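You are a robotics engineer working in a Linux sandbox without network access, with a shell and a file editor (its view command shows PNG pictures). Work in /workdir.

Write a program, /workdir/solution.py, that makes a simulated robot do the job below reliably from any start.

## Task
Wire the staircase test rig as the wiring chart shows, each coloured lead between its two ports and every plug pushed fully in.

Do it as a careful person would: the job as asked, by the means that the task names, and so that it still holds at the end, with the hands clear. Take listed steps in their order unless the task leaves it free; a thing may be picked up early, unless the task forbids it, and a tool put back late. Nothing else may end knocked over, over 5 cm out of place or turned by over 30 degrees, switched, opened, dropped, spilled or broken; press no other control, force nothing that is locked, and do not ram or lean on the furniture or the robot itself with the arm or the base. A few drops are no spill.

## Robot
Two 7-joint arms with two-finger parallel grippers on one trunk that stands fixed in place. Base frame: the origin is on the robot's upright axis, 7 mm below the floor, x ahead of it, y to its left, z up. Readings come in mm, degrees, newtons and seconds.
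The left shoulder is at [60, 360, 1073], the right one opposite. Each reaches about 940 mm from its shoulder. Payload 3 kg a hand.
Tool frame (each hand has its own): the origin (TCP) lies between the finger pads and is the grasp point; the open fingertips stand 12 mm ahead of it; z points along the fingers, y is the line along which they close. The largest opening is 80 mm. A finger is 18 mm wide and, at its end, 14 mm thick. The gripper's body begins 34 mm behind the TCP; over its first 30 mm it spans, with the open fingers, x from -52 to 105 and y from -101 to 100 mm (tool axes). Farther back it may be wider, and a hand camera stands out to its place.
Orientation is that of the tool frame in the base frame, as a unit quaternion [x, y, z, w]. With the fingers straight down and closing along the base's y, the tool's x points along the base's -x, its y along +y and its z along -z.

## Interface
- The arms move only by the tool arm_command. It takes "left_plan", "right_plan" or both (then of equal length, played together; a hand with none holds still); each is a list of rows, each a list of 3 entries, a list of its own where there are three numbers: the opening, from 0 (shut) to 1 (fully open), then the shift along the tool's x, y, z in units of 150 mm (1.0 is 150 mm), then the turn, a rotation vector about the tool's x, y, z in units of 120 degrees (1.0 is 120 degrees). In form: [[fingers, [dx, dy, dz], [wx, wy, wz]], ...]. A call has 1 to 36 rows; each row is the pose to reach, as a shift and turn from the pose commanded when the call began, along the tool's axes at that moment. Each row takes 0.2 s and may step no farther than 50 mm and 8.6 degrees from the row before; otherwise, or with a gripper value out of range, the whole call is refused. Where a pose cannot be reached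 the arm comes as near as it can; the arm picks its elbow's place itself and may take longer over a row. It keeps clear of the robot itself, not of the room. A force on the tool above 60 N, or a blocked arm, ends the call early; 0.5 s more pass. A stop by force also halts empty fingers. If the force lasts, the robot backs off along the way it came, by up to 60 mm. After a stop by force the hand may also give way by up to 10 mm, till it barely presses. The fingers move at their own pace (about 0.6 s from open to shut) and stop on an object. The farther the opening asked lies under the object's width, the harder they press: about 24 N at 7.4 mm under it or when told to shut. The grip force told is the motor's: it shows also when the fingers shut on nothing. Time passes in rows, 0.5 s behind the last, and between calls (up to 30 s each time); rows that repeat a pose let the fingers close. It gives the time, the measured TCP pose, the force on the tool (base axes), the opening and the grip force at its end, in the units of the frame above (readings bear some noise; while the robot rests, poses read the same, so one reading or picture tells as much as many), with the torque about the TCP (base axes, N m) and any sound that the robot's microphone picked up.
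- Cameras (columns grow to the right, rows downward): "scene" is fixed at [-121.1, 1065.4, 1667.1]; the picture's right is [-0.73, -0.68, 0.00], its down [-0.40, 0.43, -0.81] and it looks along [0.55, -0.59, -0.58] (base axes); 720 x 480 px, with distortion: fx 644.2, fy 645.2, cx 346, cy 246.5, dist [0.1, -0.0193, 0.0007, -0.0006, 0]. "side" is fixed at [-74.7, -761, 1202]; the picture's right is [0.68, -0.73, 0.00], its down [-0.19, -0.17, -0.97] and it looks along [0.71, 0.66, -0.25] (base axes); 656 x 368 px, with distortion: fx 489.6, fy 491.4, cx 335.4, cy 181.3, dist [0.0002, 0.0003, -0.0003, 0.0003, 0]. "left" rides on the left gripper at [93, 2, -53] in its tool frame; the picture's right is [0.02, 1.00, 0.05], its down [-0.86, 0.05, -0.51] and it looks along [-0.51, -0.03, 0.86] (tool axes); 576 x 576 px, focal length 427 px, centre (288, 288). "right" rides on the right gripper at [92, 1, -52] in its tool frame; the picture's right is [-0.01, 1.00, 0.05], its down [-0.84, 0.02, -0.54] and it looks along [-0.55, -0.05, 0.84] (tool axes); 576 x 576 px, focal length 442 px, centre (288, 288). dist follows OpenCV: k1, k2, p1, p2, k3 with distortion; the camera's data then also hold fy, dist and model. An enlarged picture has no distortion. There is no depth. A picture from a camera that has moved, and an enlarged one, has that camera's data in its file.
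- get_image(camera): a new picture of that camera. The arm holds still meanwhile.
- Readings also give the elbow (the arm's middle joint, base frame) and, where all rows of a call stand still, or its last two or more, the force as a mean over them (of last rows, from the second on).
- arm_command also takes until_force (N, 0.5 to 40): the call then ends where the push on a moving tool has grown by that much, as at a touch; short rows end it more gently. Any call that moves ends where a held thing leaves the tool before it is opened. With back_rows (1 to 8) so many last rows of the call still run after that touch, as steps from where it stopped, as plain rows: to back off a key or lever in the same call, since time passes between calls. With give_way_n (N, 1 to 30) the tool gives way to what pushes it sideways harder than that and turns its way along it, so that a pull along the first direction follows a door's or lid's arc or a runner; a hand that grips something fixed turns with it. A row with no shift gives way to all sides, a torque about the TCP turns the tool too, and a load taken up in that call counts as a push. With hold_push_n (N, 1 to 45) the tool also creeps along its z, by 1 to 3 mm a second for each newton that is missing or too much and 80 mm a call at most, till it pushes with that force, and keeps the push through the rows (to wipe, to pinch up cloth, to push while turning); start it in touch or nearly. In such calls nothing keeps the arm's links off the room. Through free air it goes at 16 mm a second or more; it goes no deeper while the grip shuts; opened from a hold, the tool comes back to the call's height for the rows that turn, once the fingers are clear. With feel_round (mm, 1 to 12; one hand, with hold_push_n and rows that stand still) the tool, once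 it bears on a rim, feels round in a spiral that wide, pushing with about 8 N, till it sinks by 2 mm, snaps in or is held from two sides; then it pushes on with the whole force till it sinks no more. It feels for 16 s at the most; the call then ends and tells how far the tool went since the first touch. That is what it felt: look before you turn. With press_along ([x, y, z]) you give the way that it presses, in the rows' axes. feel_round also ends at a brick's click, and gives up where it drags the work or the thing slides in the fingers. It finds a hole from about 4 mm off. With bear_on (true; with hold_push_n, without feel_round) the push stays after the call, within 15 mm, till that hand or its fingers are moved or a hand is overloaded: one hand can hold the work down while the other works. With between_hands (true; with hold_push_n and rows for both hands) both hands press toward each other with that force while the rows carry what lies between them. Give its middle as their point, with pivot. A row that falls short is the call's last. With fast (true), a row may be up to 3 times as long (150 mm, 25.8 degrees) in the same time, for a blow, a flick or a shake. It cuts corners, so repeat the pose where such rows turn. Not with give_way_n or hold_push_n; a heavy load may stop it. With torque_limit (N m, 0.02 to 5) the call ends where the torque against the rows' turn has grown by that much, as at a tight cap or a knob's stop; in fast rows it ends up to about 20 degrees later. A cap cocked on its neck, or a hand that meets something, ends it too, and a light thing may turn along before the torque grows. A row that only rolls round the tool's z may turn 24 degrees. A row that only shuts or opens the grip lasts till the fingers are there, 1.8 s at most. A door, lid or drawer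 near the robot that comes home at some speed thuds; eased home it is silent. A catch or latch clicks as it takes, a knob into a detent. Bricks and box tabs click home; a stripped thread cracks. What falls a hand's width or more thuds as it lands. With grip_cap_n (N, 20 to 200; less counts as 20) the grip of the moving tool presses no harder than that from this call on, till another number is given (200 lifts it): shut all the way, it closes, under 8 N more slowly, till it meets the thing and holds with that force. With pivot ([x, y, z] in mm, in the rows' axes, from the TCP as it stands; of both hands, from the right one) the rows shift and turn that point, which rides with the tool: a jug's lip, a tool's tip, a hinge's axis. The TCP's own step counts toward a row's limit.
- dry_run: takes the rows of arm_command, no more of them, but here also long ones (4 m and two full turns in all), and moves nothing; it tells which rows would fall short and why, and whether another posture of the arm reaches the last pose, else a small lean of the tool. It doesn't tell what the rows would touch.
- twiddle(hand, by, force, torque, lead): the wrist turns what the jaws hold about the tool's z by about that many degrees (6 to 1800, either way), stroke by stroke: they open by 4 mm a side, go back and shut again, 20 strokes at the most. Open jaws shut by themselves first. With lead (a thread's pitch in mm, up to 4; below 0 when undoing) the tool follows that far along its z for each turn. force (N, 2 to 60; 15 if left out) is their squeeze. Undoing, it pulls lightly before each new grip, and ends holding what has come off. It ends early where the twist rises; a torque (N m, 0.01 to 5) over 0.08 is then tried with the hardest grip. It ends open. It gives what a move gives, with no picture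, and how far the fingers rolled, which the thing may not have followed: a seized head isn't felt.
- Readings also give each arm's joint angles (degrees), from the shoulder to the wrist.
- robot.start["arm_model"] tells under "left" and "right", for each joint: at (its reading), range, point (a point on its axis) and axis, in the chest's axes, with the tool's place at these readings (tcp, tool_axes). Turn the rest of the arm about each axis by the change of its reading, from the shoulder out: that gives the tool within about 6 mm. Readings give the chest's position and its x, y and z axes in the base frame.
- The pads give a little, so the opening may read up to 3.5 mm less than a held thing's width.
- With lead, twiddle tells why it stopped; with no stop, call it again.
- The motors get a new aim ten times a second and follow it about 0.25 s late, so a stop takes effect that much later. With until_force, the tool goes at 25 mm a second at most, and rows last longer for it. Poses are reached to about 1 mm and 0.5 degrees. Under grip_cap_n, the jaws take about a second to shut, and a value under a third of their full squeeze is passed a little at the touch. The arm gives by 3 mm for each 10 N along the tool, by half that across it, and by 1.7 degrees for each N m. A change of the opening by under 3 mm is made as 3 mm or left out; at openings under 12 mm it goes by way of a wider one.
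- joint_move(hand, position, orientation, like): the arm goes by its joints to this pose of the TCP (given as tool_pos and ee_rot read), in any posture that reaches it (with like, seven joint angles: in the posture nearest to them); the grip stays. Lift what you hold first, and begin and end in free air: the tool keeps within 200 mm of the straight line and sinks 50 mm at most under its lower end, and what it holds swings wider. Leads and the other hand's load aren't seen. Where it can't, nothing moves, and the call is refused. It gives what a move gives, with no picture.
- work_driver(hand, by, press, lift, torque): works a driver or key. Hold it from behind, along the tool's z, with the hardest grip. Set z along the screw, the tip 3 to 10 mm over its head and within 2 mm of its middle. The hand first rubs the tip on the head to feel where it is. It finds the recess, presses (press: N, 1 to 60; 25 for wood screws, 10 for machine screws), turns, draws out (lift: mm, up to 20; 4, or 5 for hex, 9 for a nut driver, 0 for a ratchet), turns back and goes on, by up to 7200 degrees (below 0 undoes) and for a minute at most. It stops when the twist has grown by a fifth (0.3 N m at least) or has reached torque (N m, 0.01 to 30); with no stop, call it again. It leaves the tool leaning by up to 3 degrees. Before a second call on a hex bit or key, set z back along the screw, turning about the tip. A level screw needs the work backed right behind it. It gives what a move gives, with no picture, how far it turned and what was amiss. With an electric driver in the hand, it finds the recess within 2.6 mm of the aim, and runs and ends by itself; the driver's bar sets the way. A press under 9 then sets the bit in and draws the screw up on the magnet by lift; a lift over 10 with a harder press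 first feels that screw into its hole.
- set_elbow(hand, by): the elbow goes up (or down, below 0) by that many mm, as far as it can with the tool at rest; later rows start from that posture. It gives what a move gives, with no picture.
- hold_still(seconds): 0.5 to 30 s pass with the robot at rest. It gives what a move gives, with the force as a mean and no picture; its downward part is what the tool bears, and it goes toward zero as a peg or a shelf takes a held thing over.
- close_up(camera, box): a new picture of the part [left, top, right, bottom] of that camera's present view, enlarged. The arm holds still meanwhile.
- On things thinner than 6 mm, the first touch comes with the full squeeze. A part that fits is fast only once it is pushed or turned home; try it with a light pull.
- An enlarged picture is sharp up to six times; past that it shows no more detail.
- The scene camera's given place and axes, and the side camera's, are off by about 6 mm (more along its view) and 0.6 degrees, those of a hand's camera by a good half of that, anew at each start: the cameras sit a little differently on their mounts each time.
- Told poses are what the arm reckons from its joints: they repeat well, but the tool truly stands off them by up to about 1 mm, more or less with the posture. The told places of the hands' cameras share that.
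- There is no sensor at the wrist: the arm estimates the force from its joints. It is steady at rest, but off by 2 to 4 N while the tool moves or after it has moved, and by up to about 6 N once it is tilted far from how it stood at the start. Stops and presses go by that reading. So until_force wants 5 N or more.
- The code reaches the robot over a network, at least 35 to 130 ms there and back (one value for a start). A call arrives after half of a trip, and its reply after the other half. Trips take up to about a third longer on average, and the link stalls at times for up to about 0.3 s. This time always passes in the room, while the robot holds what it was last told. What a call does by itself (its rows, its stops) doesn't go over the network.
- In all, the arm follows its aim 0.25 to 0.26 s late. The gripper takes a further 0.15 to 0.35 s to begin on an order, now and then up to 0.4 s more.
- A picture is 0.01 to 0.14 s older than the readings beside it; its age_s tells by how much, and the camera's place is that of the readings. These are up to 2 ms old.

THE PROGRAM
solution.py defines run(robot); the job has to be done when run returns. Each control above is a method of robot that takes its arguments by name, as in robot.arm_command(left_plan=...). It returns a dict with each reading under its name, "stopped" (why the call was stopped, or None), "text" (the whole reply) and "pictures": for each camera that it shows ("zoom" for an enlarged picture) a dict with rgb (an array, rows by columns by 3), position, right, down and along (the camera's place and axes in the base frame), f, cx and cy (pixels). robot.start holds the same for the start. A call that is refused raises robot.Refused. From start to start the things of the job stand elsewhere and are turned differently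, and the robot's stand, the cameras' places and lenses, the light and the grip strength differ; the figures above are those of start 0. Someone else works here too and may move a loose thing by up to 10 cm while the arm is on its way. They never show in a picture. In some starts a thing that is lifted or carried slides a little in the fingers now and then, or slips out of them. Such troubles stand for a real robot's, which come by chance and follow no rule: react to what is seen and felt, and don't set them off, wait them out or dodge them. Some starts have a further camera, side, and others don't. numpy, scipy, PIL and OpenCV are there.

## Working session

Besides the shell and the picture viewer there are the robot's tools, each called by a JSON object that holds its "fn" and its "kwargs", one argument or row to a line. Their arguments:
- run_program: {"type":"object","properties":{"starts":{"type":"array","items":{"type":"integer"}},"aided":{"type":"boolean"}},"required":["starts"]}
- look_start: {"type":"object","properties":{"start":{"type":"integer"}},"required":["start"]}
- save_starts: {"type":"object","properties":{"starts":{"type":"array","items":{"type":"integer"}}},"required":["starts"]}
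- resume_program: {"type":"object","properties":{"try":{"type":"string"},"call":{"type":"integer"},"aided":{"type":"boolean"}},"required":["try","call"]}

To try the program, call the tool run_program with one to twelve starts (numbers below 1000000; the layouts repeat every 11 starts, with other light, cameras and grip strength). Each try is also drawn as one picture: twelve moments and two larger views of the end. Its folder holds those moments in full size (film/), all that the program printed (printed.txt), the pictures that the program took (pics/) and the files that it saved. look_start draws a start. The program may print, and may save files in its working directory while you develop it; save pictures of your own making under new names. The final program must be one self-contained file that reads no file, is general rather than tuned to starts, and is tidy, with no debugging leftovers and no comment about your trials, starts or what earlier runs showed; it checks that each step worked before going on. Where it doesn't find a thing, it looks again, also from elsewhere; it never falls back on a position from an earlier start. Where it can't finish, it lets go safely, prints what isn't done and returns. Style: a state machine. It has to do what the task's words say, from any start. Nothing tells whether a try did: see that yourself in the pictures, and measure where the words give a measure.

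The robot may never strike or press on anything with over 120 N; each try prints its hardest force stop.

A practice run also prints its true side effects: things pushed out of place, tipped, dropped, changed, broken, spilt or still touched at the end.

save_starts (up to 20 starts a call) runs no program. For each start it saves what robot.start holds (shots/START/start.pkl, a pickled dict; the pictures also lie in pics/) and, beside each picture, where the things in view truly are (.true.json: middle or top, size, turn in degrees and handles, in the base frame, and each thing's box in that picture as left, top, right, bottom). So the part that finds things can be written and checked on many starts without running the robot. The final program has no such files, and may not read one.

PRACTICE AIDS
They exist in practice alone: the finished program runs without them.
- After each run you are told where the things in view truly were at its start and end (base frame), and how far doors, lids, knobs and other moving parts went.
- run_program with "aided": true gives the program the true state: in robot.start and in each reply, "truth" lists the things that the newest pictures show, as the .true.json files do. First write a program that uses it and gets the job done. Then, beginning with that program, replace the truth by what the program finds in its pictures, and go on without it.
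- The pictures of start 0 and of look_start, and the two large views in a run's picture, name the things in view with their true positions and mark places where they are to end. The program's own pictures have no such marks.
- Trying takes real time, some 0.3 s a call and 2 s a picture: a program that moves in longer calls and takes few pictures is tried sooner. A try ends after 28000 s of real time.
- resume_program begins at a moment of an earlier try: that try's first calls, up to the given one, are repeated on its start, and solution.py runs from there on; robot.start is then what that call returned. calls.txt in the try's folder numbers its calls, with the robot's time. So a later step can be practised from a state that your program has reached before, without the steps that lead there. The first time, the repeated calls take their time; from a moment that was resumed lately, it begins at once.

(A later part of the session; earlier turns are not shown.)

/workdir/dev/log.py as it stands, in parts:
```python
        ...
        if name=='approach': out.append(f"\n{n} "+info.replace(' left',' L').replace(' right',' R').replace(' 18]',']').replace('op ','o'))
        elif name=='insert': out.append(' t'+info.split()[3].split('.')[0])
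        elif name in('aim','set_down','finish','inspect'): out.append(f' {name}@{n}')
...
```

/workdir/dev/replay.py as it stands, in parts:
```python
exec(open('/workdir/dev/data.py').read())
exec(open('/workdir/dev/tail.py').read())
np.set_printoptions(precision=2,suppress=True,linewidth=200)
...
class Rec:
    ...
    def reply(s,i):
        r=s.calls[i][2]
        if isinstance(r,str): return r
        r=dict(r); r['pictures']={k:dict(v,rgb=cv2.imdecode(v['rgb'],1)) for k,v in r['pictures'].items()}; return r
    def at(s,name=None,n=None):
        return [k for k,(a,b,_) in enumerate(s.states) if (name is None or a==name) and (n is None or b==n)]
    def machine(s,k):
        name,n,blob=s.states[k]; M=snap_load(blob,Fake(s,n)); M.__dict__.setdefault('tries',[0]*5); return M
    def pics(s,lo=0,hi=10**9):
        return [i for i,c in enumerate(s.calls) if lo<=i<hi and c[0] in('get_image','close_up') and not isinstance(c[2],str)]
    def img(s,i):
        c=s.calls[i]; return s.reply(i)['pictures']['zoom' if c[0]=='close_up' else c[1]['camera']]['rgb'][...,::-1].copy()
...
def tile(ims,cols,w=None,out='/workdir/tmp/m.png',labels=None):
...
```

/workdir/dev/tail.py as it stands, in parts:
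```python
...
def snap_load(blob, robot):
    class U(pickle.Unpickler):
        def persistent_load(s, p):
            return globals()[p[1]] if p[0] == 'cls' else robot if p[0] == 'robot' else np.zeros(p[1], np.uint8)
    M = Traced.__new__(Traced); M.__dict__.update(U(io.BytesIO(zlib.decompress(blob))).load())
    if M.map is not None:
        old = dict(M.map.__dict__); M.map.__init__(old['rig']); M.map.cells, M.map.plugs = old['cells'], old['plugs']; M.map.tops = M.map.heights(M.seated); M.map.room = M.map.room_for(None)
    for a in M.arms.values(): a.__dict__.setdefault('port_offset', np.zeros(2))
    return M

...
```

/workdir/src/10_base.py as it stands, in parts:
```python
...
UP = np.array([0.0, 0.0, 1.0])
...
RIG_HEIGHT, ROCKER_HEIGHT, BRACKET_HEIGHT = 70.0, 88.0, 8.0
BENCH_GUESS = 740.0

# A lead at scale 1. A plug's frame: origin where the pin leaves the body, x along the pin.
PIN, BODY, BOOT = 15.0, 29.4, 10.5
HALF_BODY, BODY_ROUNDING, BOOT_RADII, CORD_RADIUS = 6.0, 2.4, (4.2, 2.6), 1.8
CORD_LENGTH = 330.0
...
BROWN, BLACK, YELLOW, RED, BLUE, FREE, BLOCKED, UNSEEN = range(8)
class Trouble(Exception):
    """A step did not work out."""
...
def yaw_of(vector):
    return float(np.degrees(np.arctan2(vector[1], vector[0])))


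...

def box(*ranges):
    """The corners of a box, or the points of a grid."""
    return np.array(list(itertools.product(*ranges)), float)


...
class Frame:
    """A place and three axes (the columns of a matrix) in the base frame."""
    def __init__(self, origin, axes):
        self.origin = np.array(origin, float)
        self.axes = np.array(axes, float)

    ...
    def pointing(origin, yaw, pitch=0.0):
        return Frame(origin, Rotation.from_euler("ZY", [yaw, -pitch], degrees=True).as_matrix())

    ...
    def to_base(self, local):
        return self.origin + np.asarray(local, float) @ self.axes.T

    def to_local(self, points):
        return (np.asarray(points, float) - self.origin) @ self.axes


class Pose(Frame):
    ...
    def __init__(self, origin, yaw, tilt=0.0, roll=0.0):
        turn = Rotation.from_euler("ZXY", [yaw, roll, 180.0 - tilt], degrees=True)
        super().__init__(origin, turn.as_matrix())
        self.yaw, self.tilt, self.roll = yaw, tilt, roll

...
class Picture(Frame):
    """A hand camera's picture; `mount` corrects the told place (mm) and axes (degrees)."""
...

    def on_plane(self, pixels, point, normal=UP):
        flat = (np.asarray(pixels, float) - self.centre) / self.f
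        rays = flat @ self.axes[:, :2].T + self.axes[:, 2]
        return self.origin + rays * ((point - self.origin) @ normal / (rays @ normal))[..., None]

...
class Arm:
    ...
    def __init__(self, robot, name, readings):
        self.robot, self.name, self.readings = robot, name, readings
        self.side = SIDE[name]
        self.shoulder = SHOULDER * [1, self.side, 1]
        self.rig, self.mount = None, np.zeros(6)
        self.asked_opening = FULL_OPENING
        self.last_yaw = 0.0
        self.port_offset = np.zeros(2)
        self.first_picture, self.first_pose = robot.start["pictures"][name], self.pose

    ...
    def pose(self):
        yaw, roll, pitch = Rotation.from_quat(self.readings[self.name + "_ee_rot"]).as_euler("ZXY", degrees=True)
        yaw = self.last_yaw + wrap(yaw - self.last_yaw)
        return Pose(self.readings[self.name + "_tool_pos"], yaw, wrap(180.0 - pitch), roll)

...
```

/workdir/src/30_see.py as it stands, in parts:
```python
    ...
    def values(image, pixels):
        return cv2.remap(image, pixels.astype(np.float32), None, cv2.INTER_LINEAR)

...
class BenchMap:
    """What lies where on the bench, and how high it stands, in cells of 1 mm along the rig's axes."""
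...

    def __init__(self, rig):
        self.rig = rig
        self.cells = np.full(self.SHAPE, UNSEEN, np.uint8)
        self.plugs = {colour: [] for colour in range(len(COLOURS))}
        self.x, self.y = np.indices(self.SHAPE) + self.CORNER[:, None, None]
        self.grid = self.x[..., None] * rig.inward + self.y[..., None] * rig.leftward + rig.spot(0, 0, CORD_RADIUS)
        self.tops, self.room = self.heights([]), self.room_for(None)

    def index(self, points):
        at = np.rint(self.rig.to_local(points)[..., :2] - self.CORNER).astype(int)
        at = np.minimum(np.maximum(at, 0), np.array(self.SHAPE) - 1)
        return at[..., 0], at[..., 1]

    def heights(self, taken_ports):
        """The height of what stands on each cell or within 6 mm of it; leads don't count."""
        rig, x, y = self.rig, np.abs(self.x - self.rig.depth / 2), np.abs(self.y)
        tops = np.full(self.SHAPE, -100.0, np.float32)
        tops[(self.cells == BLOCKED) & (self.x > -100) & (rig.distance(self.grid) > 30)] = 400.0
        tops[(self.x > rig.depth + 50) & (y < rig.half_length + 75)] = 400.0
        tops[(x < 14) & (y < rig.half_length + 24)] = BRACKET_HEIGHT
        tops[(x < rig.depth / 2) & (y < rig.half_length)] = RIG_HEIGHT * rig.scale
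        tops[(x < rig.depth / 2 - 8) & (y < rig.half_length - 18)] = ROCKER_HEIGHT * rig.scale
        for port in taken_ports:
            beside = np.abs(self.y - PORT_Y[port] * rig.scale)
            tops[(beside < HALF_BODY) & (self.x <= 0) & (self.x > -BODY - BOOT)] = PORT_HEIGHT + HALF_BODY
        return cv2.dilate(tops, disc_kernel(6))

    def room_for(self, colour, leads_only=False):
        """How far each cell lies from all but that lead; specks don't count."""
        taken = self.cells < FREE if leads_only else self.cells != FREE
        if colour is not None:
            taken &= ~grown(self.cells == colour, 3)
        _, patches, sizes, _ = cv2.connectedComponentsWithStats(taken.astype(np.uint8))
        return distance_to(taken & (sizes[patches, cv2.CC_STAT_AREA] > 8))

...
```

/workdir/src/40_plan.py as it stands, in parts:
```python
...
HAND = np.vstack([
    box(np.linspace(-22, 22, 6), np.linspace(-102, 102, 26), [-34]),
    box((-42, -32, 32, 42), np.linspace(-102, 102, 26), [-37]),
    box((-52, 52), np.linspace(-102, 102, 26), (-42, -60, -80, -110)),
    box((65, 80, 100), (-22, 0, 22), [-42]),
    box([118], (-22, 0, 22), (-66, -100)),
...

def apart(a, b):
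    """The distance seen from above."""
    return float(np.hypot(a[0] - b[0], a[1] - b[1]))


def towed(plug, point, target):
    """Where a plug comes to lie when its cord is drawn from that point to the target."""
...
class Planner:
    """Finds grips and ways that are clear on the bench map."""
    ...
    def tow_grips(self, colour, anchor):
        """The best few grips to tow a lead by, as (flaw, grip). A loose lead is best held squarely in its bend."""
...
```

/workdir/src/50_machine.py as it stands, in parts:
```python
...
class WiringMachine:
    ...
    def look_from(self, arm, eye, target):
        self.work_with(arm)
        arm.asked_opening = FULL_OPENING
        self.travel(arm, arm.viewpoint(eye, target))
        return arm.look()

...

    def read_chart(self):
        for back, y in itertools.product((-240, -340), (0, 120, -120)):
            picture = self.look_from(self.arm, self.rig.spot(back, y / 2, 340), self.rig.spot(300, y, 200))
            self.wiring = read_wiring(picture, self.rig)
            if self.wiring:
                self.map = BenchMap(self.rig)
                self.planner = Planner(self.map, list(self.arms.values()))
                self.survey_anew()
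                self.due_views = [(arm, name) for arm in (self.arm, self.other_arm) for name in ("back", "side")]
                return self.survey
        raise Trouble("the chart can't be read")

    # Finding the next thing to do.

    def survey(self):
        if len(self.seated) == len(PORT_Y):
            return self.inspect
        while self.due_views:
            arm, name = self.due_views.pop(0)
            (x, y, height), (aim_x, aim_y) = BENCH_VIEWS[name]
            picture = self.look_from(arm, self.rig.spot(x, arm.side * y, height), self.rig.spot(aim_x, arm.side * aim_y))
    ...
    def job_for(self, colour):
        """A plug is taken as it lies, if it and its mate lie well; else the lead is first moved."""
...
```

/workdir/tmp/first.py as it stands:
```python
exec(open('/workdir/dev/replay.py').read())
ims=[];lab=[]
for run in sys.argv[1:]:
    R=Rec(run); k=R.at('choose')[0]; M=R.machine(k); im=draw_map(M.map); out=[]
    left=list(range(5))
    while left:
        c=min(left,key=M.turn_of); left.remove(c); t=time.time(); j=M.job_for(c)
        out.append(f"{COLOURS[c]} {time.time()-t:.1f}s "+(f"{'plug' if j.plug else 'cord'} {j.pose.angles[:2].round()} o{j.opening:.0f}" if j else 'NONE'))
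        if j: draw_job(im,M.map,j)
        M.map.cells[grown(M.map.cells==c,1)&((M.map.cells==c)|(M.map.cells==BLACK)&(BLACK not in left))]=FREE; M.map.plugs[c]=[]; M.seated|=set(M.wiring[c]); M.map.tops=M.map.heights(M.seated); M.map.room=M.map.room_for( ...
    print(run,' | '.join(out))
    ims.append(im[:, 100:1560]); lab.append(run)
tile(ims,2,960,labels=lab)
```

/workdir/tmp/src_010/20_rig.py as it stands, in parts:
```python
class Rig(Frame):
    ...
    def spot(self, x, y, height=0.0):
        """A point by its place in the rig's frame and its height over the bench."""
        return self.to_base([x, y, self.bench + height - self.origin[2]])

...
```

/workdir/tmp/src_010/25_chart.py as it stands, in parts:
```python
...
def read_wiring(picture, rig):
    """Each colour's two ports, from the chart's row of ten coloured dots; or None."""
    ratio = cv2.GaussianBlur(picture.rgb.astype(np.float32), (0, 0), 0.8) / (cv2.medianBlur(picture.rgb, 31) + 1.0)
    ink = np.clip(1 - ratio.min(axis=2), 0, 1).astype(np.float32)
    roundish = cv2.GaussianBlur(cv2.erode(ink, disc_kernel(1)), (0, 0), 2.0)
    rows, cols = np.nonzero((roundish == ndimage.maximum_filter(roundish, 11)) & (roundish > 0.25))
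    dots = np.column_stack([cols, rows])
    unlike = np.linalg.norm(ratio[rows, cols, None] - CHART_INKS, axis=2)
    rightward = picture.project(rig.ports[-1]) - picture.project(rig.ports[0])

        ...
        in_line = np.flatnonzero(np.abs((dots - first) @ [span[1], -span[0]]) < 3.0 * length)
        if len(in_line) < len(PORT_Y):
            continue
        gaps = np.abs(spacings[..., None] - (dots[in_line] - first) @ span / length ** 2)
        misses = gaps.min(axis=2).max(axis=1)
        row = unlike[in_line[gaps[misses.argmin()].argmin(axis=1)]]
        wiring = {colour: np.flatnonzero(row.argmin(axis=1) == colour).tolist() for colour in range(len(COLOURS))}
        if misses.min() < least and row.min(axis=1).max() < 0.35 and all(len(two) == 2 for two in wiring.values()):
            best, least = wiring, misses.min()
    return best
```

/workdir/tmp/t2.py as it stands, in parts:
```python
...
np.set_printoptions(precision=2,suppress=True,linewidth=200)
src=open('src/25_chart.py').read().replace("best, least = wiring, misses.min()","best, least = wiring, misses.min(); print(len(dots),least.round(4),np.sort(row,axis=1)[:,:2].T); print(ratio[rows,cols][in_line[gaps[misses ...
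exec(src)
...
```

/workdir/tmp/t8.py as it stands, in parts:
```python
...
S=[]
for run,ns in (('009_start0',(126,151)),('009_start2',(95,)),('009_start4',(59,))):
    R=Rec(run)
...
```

View /workdir/tmp/m.png

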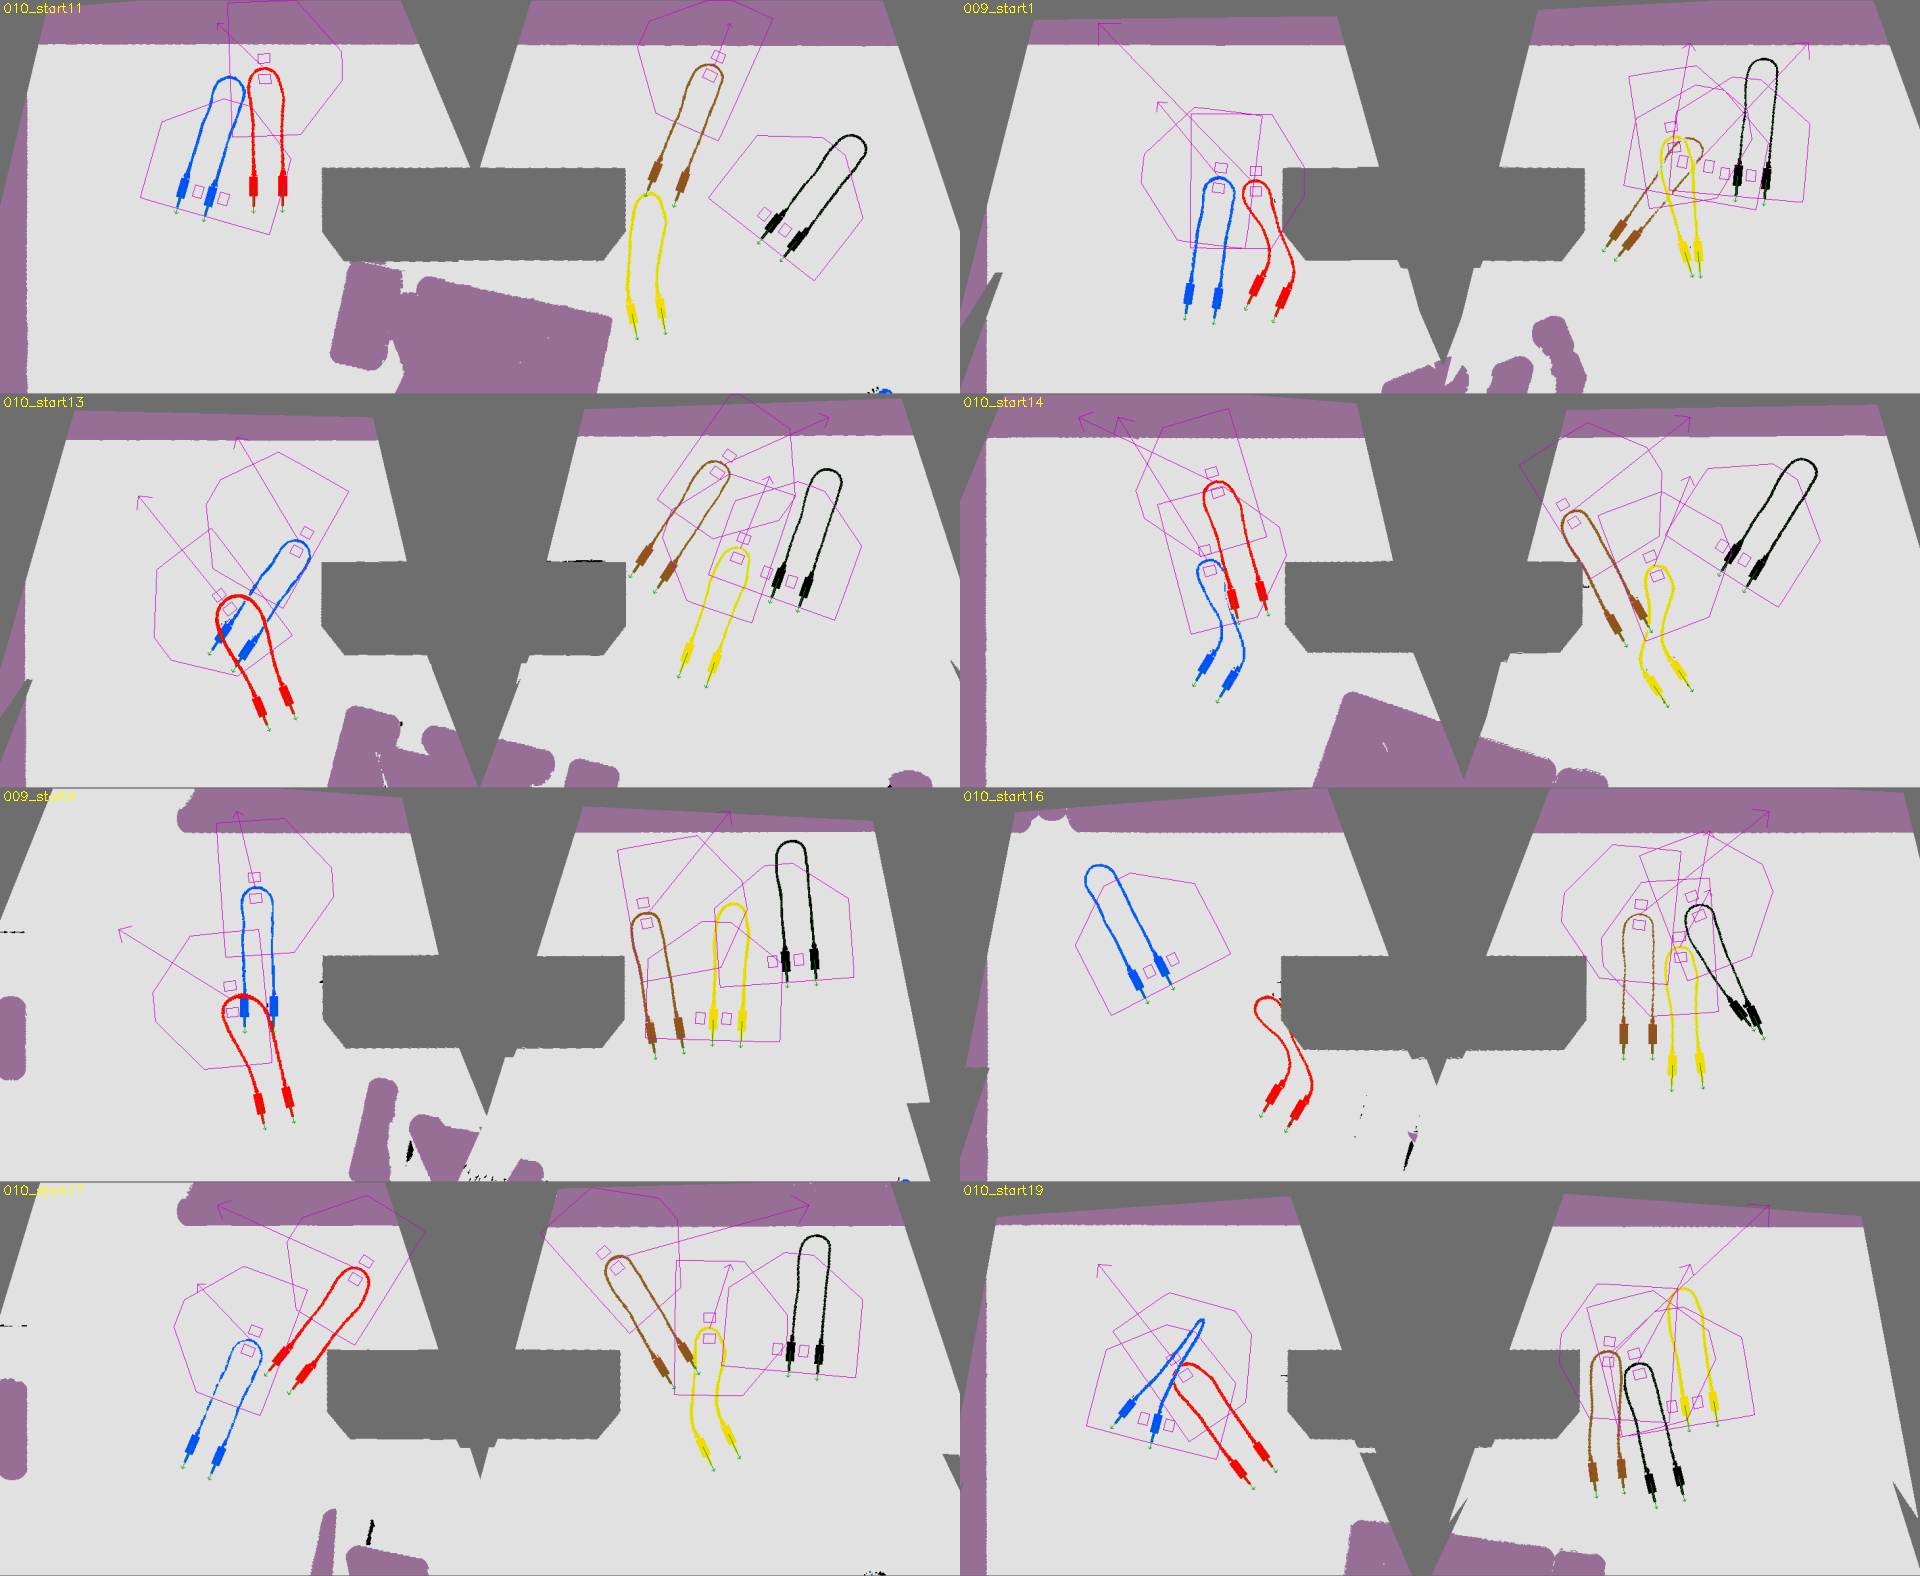

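```bash
cd /workdir && python3 -c "
import json,glob
for f in glob.glob('shots/5/pics/*scene*.true.json'):
    d=json.load(open(f)); print(str(d)[:300]); print([t.get('name') for t in (d if isinstance(d,list) else d.get('things',[]))])
"; cat > tmp/a1.py <<'E'
exec(open('/workdir/dev/replay.py').read())
ims=[];lab=[]
for run,c in (('010_start11',YELLOW),('010_start16',RED)):
    R=Rec(run); M=R.machine(R.at('choose')[0])
    for o in range(5):
        if o!=c: M.map.cells[M.map.cells==o]=FREE
    M.map.room=M.map.room_for(None)
    print(run,len(M.planner.tow_grips(c,None)),bool(M.job_for(c)),end=' -> ')
    M.map.tops[(M.map.tops>300)]=-100; j=M.job_for(c); print(len(M.planner.tow_grips(c,None)),j and (j.pose.angles,M.rig.to_local(j.pose.origin),M.rig.to_local(j.pose.to_base(HAND)).max(0)))
    P=R.pics(R.states[R.at('read_chart')[0]][1])
    for i in (P[0],P[1],P[3]): ims.append(R.img(i)[::-1,::-1]); lab.append(f'{run} {i}')
tile(ims,3,480,labels=lab)
E
python3 tmp/a1.py
```

```text
{'time_s': 0.0, 'things': [{'name': 'brown test lead', 'centre': [742.0, 97.0, 738.0], 'corners': [[672.0, 91.0, 737.0], [821.0, 63.0, 742.0], [828.0, 106.0, 742.0], [676.0, 124.0, 737.0]], 'top_z': 742.0, 'box': [294, 297, 359, 331]}, {'name': 'brown plug', 'centre': [854.0, 102.0, 742.0], 'size': 
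['brown test lead', 'brown plug', 'brown plug', 'black test lead', 'black plug', 'black plug', 'yellow test lead', 'yellow plug', 'yellow plug', 'red test lead', 'red plug', 'red plug', 'blue test lead', 'blue plug', 'blue plug', 'right test rig rocker']
010_start11 0 False -> 3 (array([ 98., -40.,   0.]), array([ 37.27, 268.83, -12.72]), array([148.54, 387.86, 139.73]))
010_start16 0 False -> 3 (array([-82., -40.,   0.]), array([  59.67, -257.55,  -14.08]), array([ 188.64, -203.76,  138.37]))
```

View /workdir/tmp/m.png

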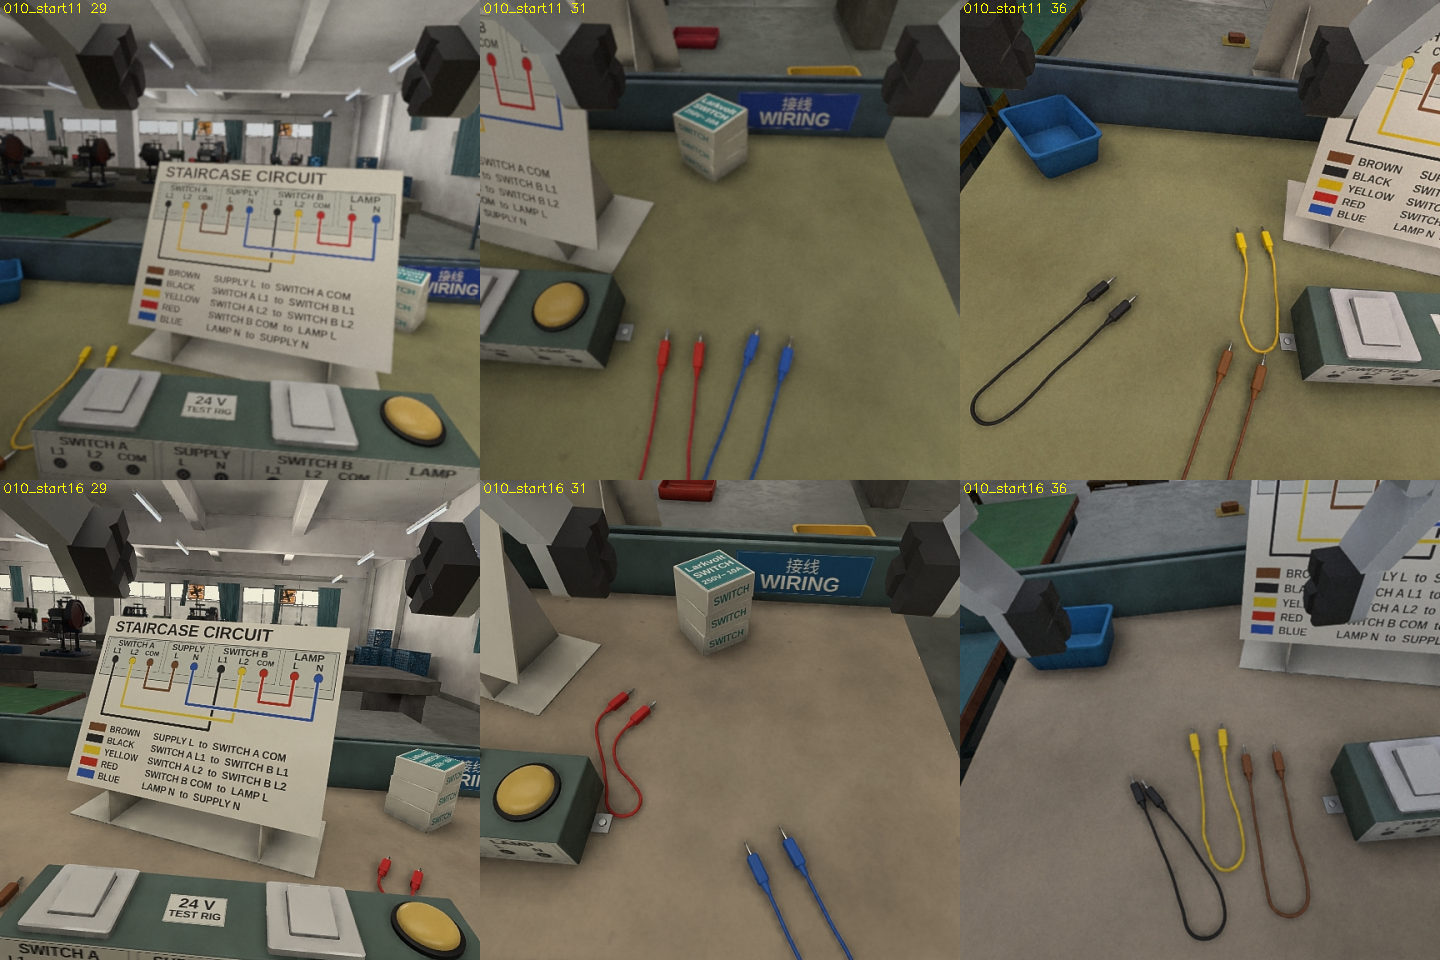

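```bash
cd /workdir && python3 - <<'E'
def sub(f,a,b):
    s=open(f).read(); assert s.count(a)==1,(f,a); open(f,'w').write(s.replace(a,b))
C='src/25_chart.py'
sub(C,'''"""Each colour's two ports, from the chart's row of ten coloured dots; or None."""''','''"""Each colour's two ports, from the chart's row of ten coloured dots, and the pixels of its ends; or None."""''')
sub(C,"best, least = wiring, misses.min()\n    return best\n",'''best, least = (wiring, (first, last)), misses.min()
    return best


def triangulate(pictures, pixels):
    """The point nearest to the lines of sight through a pixel of each picture."""
    rays = [picture.rays(pixel) for picture, pixel in zip(pictures, pixels)]
    across = [np.eye(3) - np.outer(ray, ray) / (ray @ ray) for ray in rays]
    return np.linalg.solve(sum(across), sum(part @ picture.origin for part, picture in zip(across, pictures)))
''')
sub('src/10_base.py','''    def on_plane(self, pixels, point, normal=UP):
        flat = (np.asarray(pixels, float) - self.centre) / self.f
        rays = flat @ self.axes[:, :2].T + self.axes[:, 2]
''','''    def rays(self, pixels):
        return (np.asarray(pixels, float) - self.centre) / self.f @ self.axes[:, :2].T + self.axes[:, 2]

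    def on_plane(self, pixels, point, normal=UP):
        rays = self.rays(pixels)
''')
E
cat > tmp/a1.py <<'E'
exec(open('/workdir/dev/replay.py').read())
for run in ('010_start11','009_start1','010_start13','010_start14','009_start4','010_start16','010_start17','010_start19'):
    R=Rec(run); M=R.machine(R.at('choose')[0]); got={}; P={}
    for i in R.pics(0,39):
        h=R.calls[i][1]['camera']; P[i]=p=Picture(R.reply(i)['pictures'][h],M.arms[h].mount); w=read_wiring(p,M.rig)
        if w: got[i]=(p,w[1])
    L=lambda X: M.rig.to_local(X)+[0,0,29]
    print(run,list(got),[L(triangulate([g[0] for g in got.values()],[g[1][k] for g in got.values()])) for k in (0,1)] if len(got)>1 else '')
    if run=='010_start16':
        px=lambda x,y: np.array([575-x*1.2,575-y*1.2])
        print(' board BL',L(triangulate([P[29],P[36]],[px(67,299),px(281,159)])),'BR',L(triangulate([P[29],P[31]],[px(322,356),px(38,203)])))
        print(' plate FL',L(P[29].on_plane(px(70,337),M.rig.spot(0,0))),'FR',L(P[29].on_plane(px(318,397),M.rig.spot(0,0))),'BR',L(P[31].on_plane(px(121,167),M.rig.spot(0,0))))
E
python3 tmp/a1.py
```

```text
010_start11 [17, 29] [array([304.56, 163.27, 257.28]), array([ 230.25, -174.68,  257.94])]
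009_start1 [2, 29] [array([300.5 , 196.47, 253.53]), array([ 428.38, -115.73,  253.57])]
010_start13 [29] 
010_start14 [29] 
009_start4 [29] 
010_start16 [2, 4, 29] [array([390.93, 257.71, 271.7 ]), array([291.8 , -88.93, 273.01])]
 board BL [309.67 315.4   69.85] BR [ 193.07 -101.03   71.25]
 plate FL [305.06 312.63  -0.56] FR [ 202.06 -104.94   -0.56] BR [ 351.32 -143.47   -0.56]
010_start17 [2, 4, 17, 29] [array([391.02, 107.68, 245.82]), array([ 325.98, -215.94,  246.28])]
010_start19 [29] 
```

```bash
cd /workdir && cat > dev/ed.py <<'E'
B='/workdir/src/10_base.py'; G='/workdir/src/20_rig.py'; C='/workdir/src/25_chart.py'; S='/workdir/src/30_see.py'; P='/workdir/src/40_plan.py'; M='/workdir/src/50_machine.py'; T='/workdir/dev/tail.py'
def sub(f,a,b):
    s=open(f).read(); assert s.count(a)==1,(f,s.count(a),a); open(f,'w').write(s.replace(a,b))
def between(f,a,b,new):
    s=open(f).read(); i=s.index(a); j=s.index(b,i) if b else len(s); open(f,'w').write(s[:i]+new+s[j:])
E
python3 - <<'E'
exec(open('/workdir/dev/ed.py').read())
sub(B,"BENCH_GUESS = 740.0\n","BENCH_GUESS = 740.0\n\n# How far the chart's stand reaches in front of its row of dots, and beyond the row's ends.\nCHART_FRONT, CHART_SIDE = 115.0, 55.0\n")
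sub(S,'''    def __init__(self, rig):
        self.rig = rig
''','''    def __init__(self, rig, chart_row):
        self.rig, self.chart_row = rig, chart_row
''')
sub(S,'''        tops[(self.x > rig.depth + 50) & (y < rig.half_length + 75)] = 400.0
''','''        left, right = self.chart_row
        on_chart = Frame.pointing((left + right) / 2, yaw_of(left - right) - 90).to_local(self.grid)
        tops[(on_chart[..., 0] > -CHART_FRONT) & (np.abs(on_chart[..., 1]) < apart(left, right) / 2 + CHART_SIDE)] = 400.0
''')
sub(P,'''def apart(a, b):
    """The distance seen from above."""
    return float(np.hypot(a[0] - b[0], a[1] - b[1]))


''','')
sub(B,'''def box(''','''def apart(a, b):
    """The distance seen from above."""
    return float(np.hypot(a[0] - b[0], a[1] - b[1]))


def box(''')
between(M,'    def read_chart(self','    # Finding the next','''    def read_chart(self):
        """Two views of the chart that agree give the wiring, and where the chart stands."""
        views = []
        for back, y in itertools.product((-260, -340), (130, -50, 40)):
            eye = self.rig.spot(back, self.arm.side * y, 340)
            picture = self.look_from(self.arm, eye, self.rig.spot(330, 0, 200))
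            reading = read_wiring(picture, self.rig)
            if not reading:
                continue
            for earlier, (wiring, ends) in views:
                if wiring == reading[0]:
                    self.wiring = wiring
                    self.map = BenchMap(self.rig, [triangulate((earlier, picture), pair) for pair in zip(ends, reading[1])])
                    self.planner = Planner(self.map, list(self.arms.values()))
                    self.due_views = list(itertools.product((self.arm, self.other_arm), ("back", "front", "side")))
                    return self.survey
            views.append((picture, reading))
        raise Trouble("the chart can't be read")

''')
sub(T,"M.map.__init__(old['rig'])","M.map.__init__(old['rig'], old.get('chart_row') or [M.rig.spot(330, 170), M.rig.spot(300, -130)])")
sub('/workdir/dev/log.py',"""        elif name=='insert'""","""        elif name=='grip' and info: out[-1]=out[-1].split(' ')[0]+'G '+info.replace(' left',' L').replace(' right',' R').replace(' 18]',']').replace('op ','o')
        elif name=='insert'""")
E
python3 tmp/first.py 010_start11 010_start16; dev/build.sh "DEV_CLOCK=1500; DEV_TROUBLES=5"
```

```text
010_start11 black 0.0s plug [-25.  18.] o26 | brown 0.4s cord [79.  0.] o18 | yellow 0.6s cord [ 98. -40.] o26 | blue 0.0s plug [-3. 18.] o26 | red 0.4s cord [-75.   0.] o18
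010_start16 black 0.7s cord [-77.   0.] o18 | brown 0.5s cord [76.  0.] o18 | yellow 0.6s cord [85.  0.] o18 | blue 0.0s plug [19. 18.] o26 | red 0.4s cord [-82. -40.] o26
1496 solution.py
```

{"fn": "run_program", "kwargs": {
  "starts": [11,12,13,15,16,19],
  "aided": true
}}

```text
start 11: the program ran to its end; ended at 785 s after 387 calls; force stops 0; side effects: none; picture: runs/011_start11/film.png
truly, at the start (base frame, mm): brown test lead middle [561.0, 393.0, 750.0]; brown plug middle [673.0, 399.0, 754.0], turned -98.0 degrees; brown plug middle [667.0, 356.0, 754.0], turned -98.0 degrees; black test lead middle [612.0, 614.0, 750.0]; black plug middle [721.0, 587.0, 754.0], turned -115.0 degrees; black plug middle [702.0, 547.0, 754.0], turned -115.0 degrees; yellow test lead middle [769.0, 366.0, 750.0]; yellow plug middle [866.0, 413.0, 754.0], turned -68.0 degrees; yellow plug middle [883.0, 372.0, 754.0], turned -68.0 degrees; red test lead middle [716.0, -240.0, 750.0]; red plug middle [816.0, -191.0, 754.0], turned -76.0 degrees; red plug middle [827.0, -234.0, 754.0], turned -76.0 degrees; blue test lead middle [745.0, -308.0, 750.0]; blue plug middle [856.0, -296.0, 754.0], turned -95.0 degrees; blue plug middle [853.0, -340.0, 754.0], turned -95.0 degrees; left test rig rocker middle [738.0, 248.0, 826.0], turned to -6.0 degrees (shut -6.0, open 6.0)
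truly, at the end (base frame, mm): brown test lead middle [604.0, 132.0, 771.0]; brown plug middle [699.0, 146.0, 776.0], turned -77.0 degrees; brown plug middle [688.0, 197.0, 776.0], turned -77.0 degrees; black test lead middle [623.0, 149.0, 767.0]; black plug middle [720.0, 58.0, 776.0], turned -77.0 degrees; black plug middle [670.0, 272.0, 776.0], turned -76.0 degrees; yellow test lead middle [622.0, 109.0, 779.0]; yellow plug middle [728.0, 20.0, 776.0], turned -77.0 degrees; yellow plug middle [679.0, 234.0, 776.0], turned -76.0 degrees; red test lead middle [643.0, -66.0, 763.0]; red plug middle [749.0, -68.0, 776.0], turned -77.0 degrees; red plug middle [737.0, -18.0, 776.0], turned -77.0 degrees; blue test lead middle [659.0, -15.0, 769.0]; blue plug middle [757.0, -106.0, 776.0], turned -78.0 degrees; blue plug middle [708.0, 109.0, 776.0], turned -77.0 degrees; left test rig rocker middle [738.0, 248.0, 826.0], turned to -6.0 degrees (shut -6.0, open 6.0)
truly, parts that move: left test rig rocker turns from -6 (shut) to 6 (open) degrees: -6 at the start, -6 to -6 on the way, -6 at the end; right test rig rocker turns from -6 (shut) to 6 (open) degrees: -6 at the start, -6 to -6 on the way, -6 at the end

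start 12: the program ran to its end; ended at 841 s after 400 calls; force stops 0; side effects: none; picture: runs/011_start12/film.png
truly, at the start (base frame, mm): brown test lead middle [769.0, 256.0, 749.0]; brown plug middle [863.0, 199.0, 751.0], turned -131.0 degrees; brown plug middle [847.0, 178.0, 751.0], turned -126.0 degrees; black test lead middle [665.0, 402.0, 747.0]; black plug middle [777.0, 409.0, 751.0], turned -98.0 degrees; black plug middle [771.0, 365.0, 751.0], turned -98.0 degrees; yellow test lead middle [775.0, 278.0, 749.0]; yellow plug middle [883.0, 302.0, 751.0], turned -88.0 degrees; yellow plug middle [882.0, 282.0, 751.0], turned -76.0 degrees; red test lead middle [822.0, -350.0, 747.0]; red plug middle [933.0, -334.0, 751.0], turned -117.0 degrees; red plug middle [913.0, -374.0, 751.0], turned -117.0 degrees; blue test lead middle [819.0, -434.0, 747.0]; blue plug middle [930.0, -433.0, 751.0], turned -101.0 degrees; blue plug middle [922.0, -476.0, 751.0], turned -101.0 degrees; right test rig rocker middle [791.0, -162.0, 823.0], turned to -6.0 degrees (shut -6.0, open 6.0)
truly, at the end (base frame, mm): brown test lead middle [632.0, -9.0, 768.0]; brown plug middle [737.0, 20.0, 773.0], turned -92.0 degrees; brown plug middle [735.0, -32.0, 773.0], turned 88.0 degrees; black test lead middle [669.0, -13.0, 768.0]; black plug middle [732.0, -122.0, 773.0], turned -92.0 degrees; black plug middle [739.0, 96.0, 773.0], turned -91.0 degrees; yellow test lead middle [663.0, -48.0, 764.0]; yellow plug middle [738.0, 58.0, 773.0], turned -91.0 degrees; yellow plug middle [731.0, -160.0, 773.0], turned 63.0 degrees; red test lead middle [628.0, -210.0, 757.0]; red plug middle [728.0, -250.0, 773.0], turned -92.0 degrees; red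 plug middle [730.0, -199.0, 773.0], turned -92.0 degrees; blue test lead middle [647.0, -178.0, 773.0]; blue plug middle [727.0, -289.0, 773.0], turned -92.0 degrees; blue plug middle [734.0, -70.0, 773.0], turned -92.0 degrees
truly, parts that move: right test rig rocker turns from -6 (shut) to 6 (open) degrees: -6 at the start, -6 to -6 on the way, -6 at the end; left test rig rocker turns from -6 (shut) to 6 (open) degrees: -6 at the start, -6 to -6 on the way, -6 at the end

start 13: the program ran to its end; ended at 995 s after 489 calls; force stops 0; side effects: none; picture: runs/011_start13/film.png
truly, at the start (base frame, mm): brown test lead middle [666.0, 187.0, 742.0]; brown plug middle [764.0, 132.0, 746.0], turned -130.0 degrees; brown plug middle [735.0, 99.0, 746.0], turned -130.0 degrees; black test lead middle [707.0, 366.0, 742.0]; black plug middle [815.0, 337.0, 746.0], turned -116.0 degrees; black plug middle [795.0, 298.0, 746.0], turned -116.0 degrees; yellow test lead middle [803.0, 214.0, 742.0]; yellow plug middle [911.0, 185.0, 746.0], turned -117.0 degrees; yellow plug middle [891.0, 145.0, 746.0], turned -117.0 degrees; red test lead middle [777.0, -513.0, 748.0]; red plug middle [875.0, -464.0, 746.0], turned -75.0 degrees; red plug middle [887.0, -507.0, 746.0], turned -75.0 degrees; blue test lead middle [701.0, -462.0, 742.0]; blue plug middle [797.0, -519.0, 746.0], turned -132.0 degrees; blue plug middle [768.0, -552.0, 746.0], turned -132.0 degrees; left test rig rocker middle [778.0, -12.0, 819.0], turned to -6.0 degrees (shut -6.0, open 6.0)
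truly, at the end (base frame, mm): brown test lead middle [607.0, -55.0, 756.0]; brown plug middle [707.0, -95.0, 768.0], turned -97.0 degrees; brown plug middle [713.0, -43.0, 768.0], turned -97.0 degrees; black test lead middle [639.0, -67.0, 757.0]; black plug middle [696.0, -184.0, 768.0], turned -97.0 degrees; black plug middle [722.0, 34.0, 768.0], turned -96.0 degrees; yellow test lead middle [624.0, -102.0, 760.0]; yellow plug middle [692.0, -223.0, 768.0], turned -97.0 degrees; yellow plug middle [718.0, -5.0, 768.0], turned -97.0 degrees; red test lead middle [595.0, -259.0, 768.0]; red plug middle [687.0, -261.0, 768.0], turned 83.0 degrees; red plug middle [681.0, -313.0, 768.0], turned -97.0 degrees; blue test lead middle [601.0, -235.0, 762.0]; blue plug middle [676.0, -351.0, 768.0], turned -98.0 degrees; blue plug middle [703.0, -133.0, 768.0], turned -97.0 degrees; right test rig rocker middle [751.0, -230.0, 819.0], turned to -6.0 degrees (shut -6.0, open 6.0)
truly, parts that move: left test rig rocker turns from -6 (shut) to 6 (open) degrees: -6 at the start, -6 to -6 on the way, -6 at the end; right test rig rocker turns from -6 (shut) to 6 (open) degrees: -6 at the start, -6 to -6 on the way, -6 at the end

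start 15: the program ran to its end; ended at 1501 s after 756 calls; force stops 0; side effects: none; picture: runs/011_start15/film.png
truly, at the start (base frame, mm): brown test lead middle [744.0, 121.0, 739.0]; brown plug middle [851.0, 153.0, 743.0], turned -85.0 degrees; brown plug middle [855.0, 109.0, 743.0], turned -85.0 degrees; black test lead middle [656.0, 345.0, 739.0]; black plug middle [766.0, 366.0, 743.0], turned -90.0 degrees; black plug middle [765.0, 322.0, 743.0], turned -90.0 degrees; yellow test lead middle [738.0, 241.0, 739.0]; yellow plug middle [849.0, 248.0, 743.0], turned -98.0 degrees; yellow plug middle [843.0, 204.0, 743.0], turned -98.0 degrees; red test lead middle [800.0, -494.0, 742.0]; red plug middle [902.0, -449.0, 743.0], turned -82.0 degrees; red plug middle [909.0, -493.0, 743.0], turned -82.0 degrees; blue test lead middle [652.0, -474.0, 739.0]; blue plug middle [762.0, -459.0, 743.0], turned -94.0 degrees; blue plug middle [759.0, -503.0, 743.0], turned -94.0 degrees; left test rig rocker middle [776.0, -1.0, 815.0], turned to -6.0 degrees (shut -6.0, open 6.0)
truly, at the end (base frame, mm): brown test lead middle [608.0, -46.0, 752.0]; brown plug middle [708.0, -85.0, 765.0], turned -95.0 degrees; brown plug middle [713.0, -34.0, 765.0], turned -95.0 degrees; black test lead middle [638.0, -61.0, 757.0]; black plug middle [700.0, -175.0, 765.0], turned -96.0 degrees; black plug middle [720.0, 42.0, 765.0], turned -94.0 degrees; yellow test lead middle [627.0, -95.0, 757.0]; yellow plug middle [697.0, -213.0, 765.0], turned -96.0 degrees; yellow plug middle [716.0, 4.0, 765.0], turned -95.0 degrees; red test lead middle [600.0, -269.0, 766.0]; red plug middle [693.0, -251.0, 765.0], turned 17.0 degrees; red plug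 middle [689.0, -302.0, 765.0], turned -95.0 degrees; blue test lead middle [460.0, -552.0, 731.0]; blue plug middle [569.0, -552.0, 743.0], turned 4.0 degrees; blue plug middle [566.0, -574.0, 743.0], turned 158.0 degrees; right test rig rocker middle [756.0, -218.0, 815.0], turned to -6.0 degrees (shut -6.0, open 6.0)
truly, parts that move: left test rig rocker turns from -6 (shut) to 6 (open) degrees: -6 at the start, -6 to -6 on the way, -6 at the end; right test rig rocker turns from -6 (shut) to 6 (open) degrees: -6 at the start, -6 to -6 on the way, -6 at the end

start 16: the program ran to its end; ended at 925 s after 449 calls; force stops 0; side effects: none; picture: runs/011_start16/film.png
truly, at the start (base frame, mm): brown test lead middle [742.0, 97.0, 738.0]; brown plug middle [854.0, 102.0, 742.0], turned -99.0 degrees; brown plug middle [848.0, 59.0, 742.0], turned -99.0 degrees; black test lead middle [740.0, 213.0, 738.0]; black plug middle [849.0, 259.0, 742.0], turned -74.0 degrees; black plug middle [837.0, 239.0, 742.0], turned -61.0 degrees; yellow test lead middle [798.0, 156.0, 738.0]; yellow plug middle [908.0, 167.0, 742.0], turned -92.0 degrees; yellow plug middle [905.0, 124.0, 742.0], turned -100.0 degrees; red test lead middle [780.0, -454.0, 739.0]; red plug middle [890.0, -451.0, 742.0], turned -130.0 degrees; red plug middle [862.0, -485.0, 742.0], turned -130.0 degrees; blue test lead middle [548.0, -678.0, 738.0]; blue plug middle [644.0, -621.0, 742.0], turned -71.0 degrees; blue plug middle [658.0, -662.0, 742.0], turned -71.0 degrees; left test rig rocker middle [760.0, -64.0, 815.0], turned to -6.0 degrees (shut -6.0, open 6.0)
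truly, at the end (base frame, mm): brown test lead middle [597.0, -114.0, 755.0]; brown plug middle [687.0, -145.0, 764.0], turned -98.0 degrees; brown plug middle [694.0, -94.0, 764.0], turned -98.0 degrees; black test lead middle [612.0, -115.0, 757.0]; black plug middle [674.0, -235.0, 764.0], turned -99.0 degrees; black plug middle [706.0, -17.0, 764.0], turned -98.0 degrees; yellow test lead middle [600.0, -146.0, 770.0]; yellow plug middle [668.0, -274.0, 764.0], turned -99.0 degrees; yellow plug middle [700.0, -56.0, 764.0], turned -98.0 degrees; red test lead middle [559.0, -318.0, 750.0]; red plug middle [655.0, -364.0, 764.0], turned -99.0 degrees; red plug middle [663.0, -312.0, 764.0], turned -98.0 degrees; blue test lead middle [591.0, -281.0, 757.0]; blue plug middle [649.0, -402.0, 764.0], turned -99.0 degrees; blue plug middle [681.0, -184.0, 764.0], turned -98.0 degrees; right test rig rocker middle [728.0, -283.0, 815.0], turned to -6.0 degrees (shut -6.0, open 6.0)
truly, parts that move: left test rig rocker turns from -6 (shut) to 6 (open) degrees: -6 at the start, -6 to -6 on the way, -6 at the end; right test rig rocker turns from -6 (shut) to 6 (open) degrees: -6 at the start, -6 to -6 on the way, -6 at the end

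start 19: the program ran to its end; ended at 1268 s after 720 calls; force stops 0; side effects: none; picture: runs/011_start19/film.png
truly, at the start (base frame, mm): brown test lead middle [797.0, 155.0, 736.0]; brown plug middle [904.0, 176.0, 739.0], turned -85.0 degrees; brown plug middle [907.0, 132.0, 739.0], turned -85.0 degrees; black test lead middle [817.0, 218.0, 736.0]; black plug middle [918.0, 262.0, 739.0], turned -78.0 degrees; black plug middle [928.0, 219.0, 739.0], turned -78.0 degrees; yellow test lead middle [703.0, 285.0, 736.0]; yellow plug middle [808.0, 319.0, 739.0], turned -83.0 degrees; yellow plug middle [813.0, 276.0, 739.0], turned -83.0 degrees; red test lead middle [778.0, -448.0, 736.0]; red plug middle [855.0, -369.0, 739.0], turned -57.0 degrees; red plug middle [881.0, -406.0, 739.0], turned -55.0 degrees; blue test lead middle [704.0, -495.0, 747.0]; blue plug middle [806.0, -530.0, 739.0], turned 120.0 degrees; blue plug middle [780.0, -574.0, 739.0], turned -53.0 degrees; right test rig rocker middle [758.0, -167.0, 809.0], turned to -6.0 degrees (shut -6.0, open 6.0)
truly, at the end (base frame, mm): brown test lead middle [614.0, 115.0, 752.0]; brown plug middle [707.0, 9.0, 760.0], turned -92.0 degrees; brown plug middle [672.0, 258.0, 741.0], turned 139.0 degrees; black test lead middle [625.0, -18.0, 754.0]; black plug middle [702.0, -128.0, 761.0], turned -93.0 degrees; black plug middle [711.0, 82.0, 761.0], turned -92.0 degrees; yellow test lead middle [626.0, -55.0, 753.0]; yellow plug middle [700.0, -165.0, 761.0], turned -93.0 degrees; yellow plug middle [709.0, 45.0, 761.0], turned -92.0 degrees; red test lead middle [596.0, -234.0, 748.0]; red plug middle [696.0, -251.0, 761.0], turned -93.0 degrees; red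 plug middle [698.0, -202.0, 760.0], turned -92.0 degrees; blue test lead middle [630.0, -178.0, 752.0]; blue plug middle [695.0, -288.0, 761.0], turned -73.0 degrees; blue plug middle [704.0, -78.0, 760.0], turned -92.0 degrees
truly, parts that move: right test rig rocker turns from -6 (shut) to 6 (open) degrees: -6 at the start, -6 to -6 on the way, -6 at the end; left test rig rocker turns from -6 (shut) to 6 (open) degrees: -6 at the start, -6 to -6 on the way, -6 at the end
```

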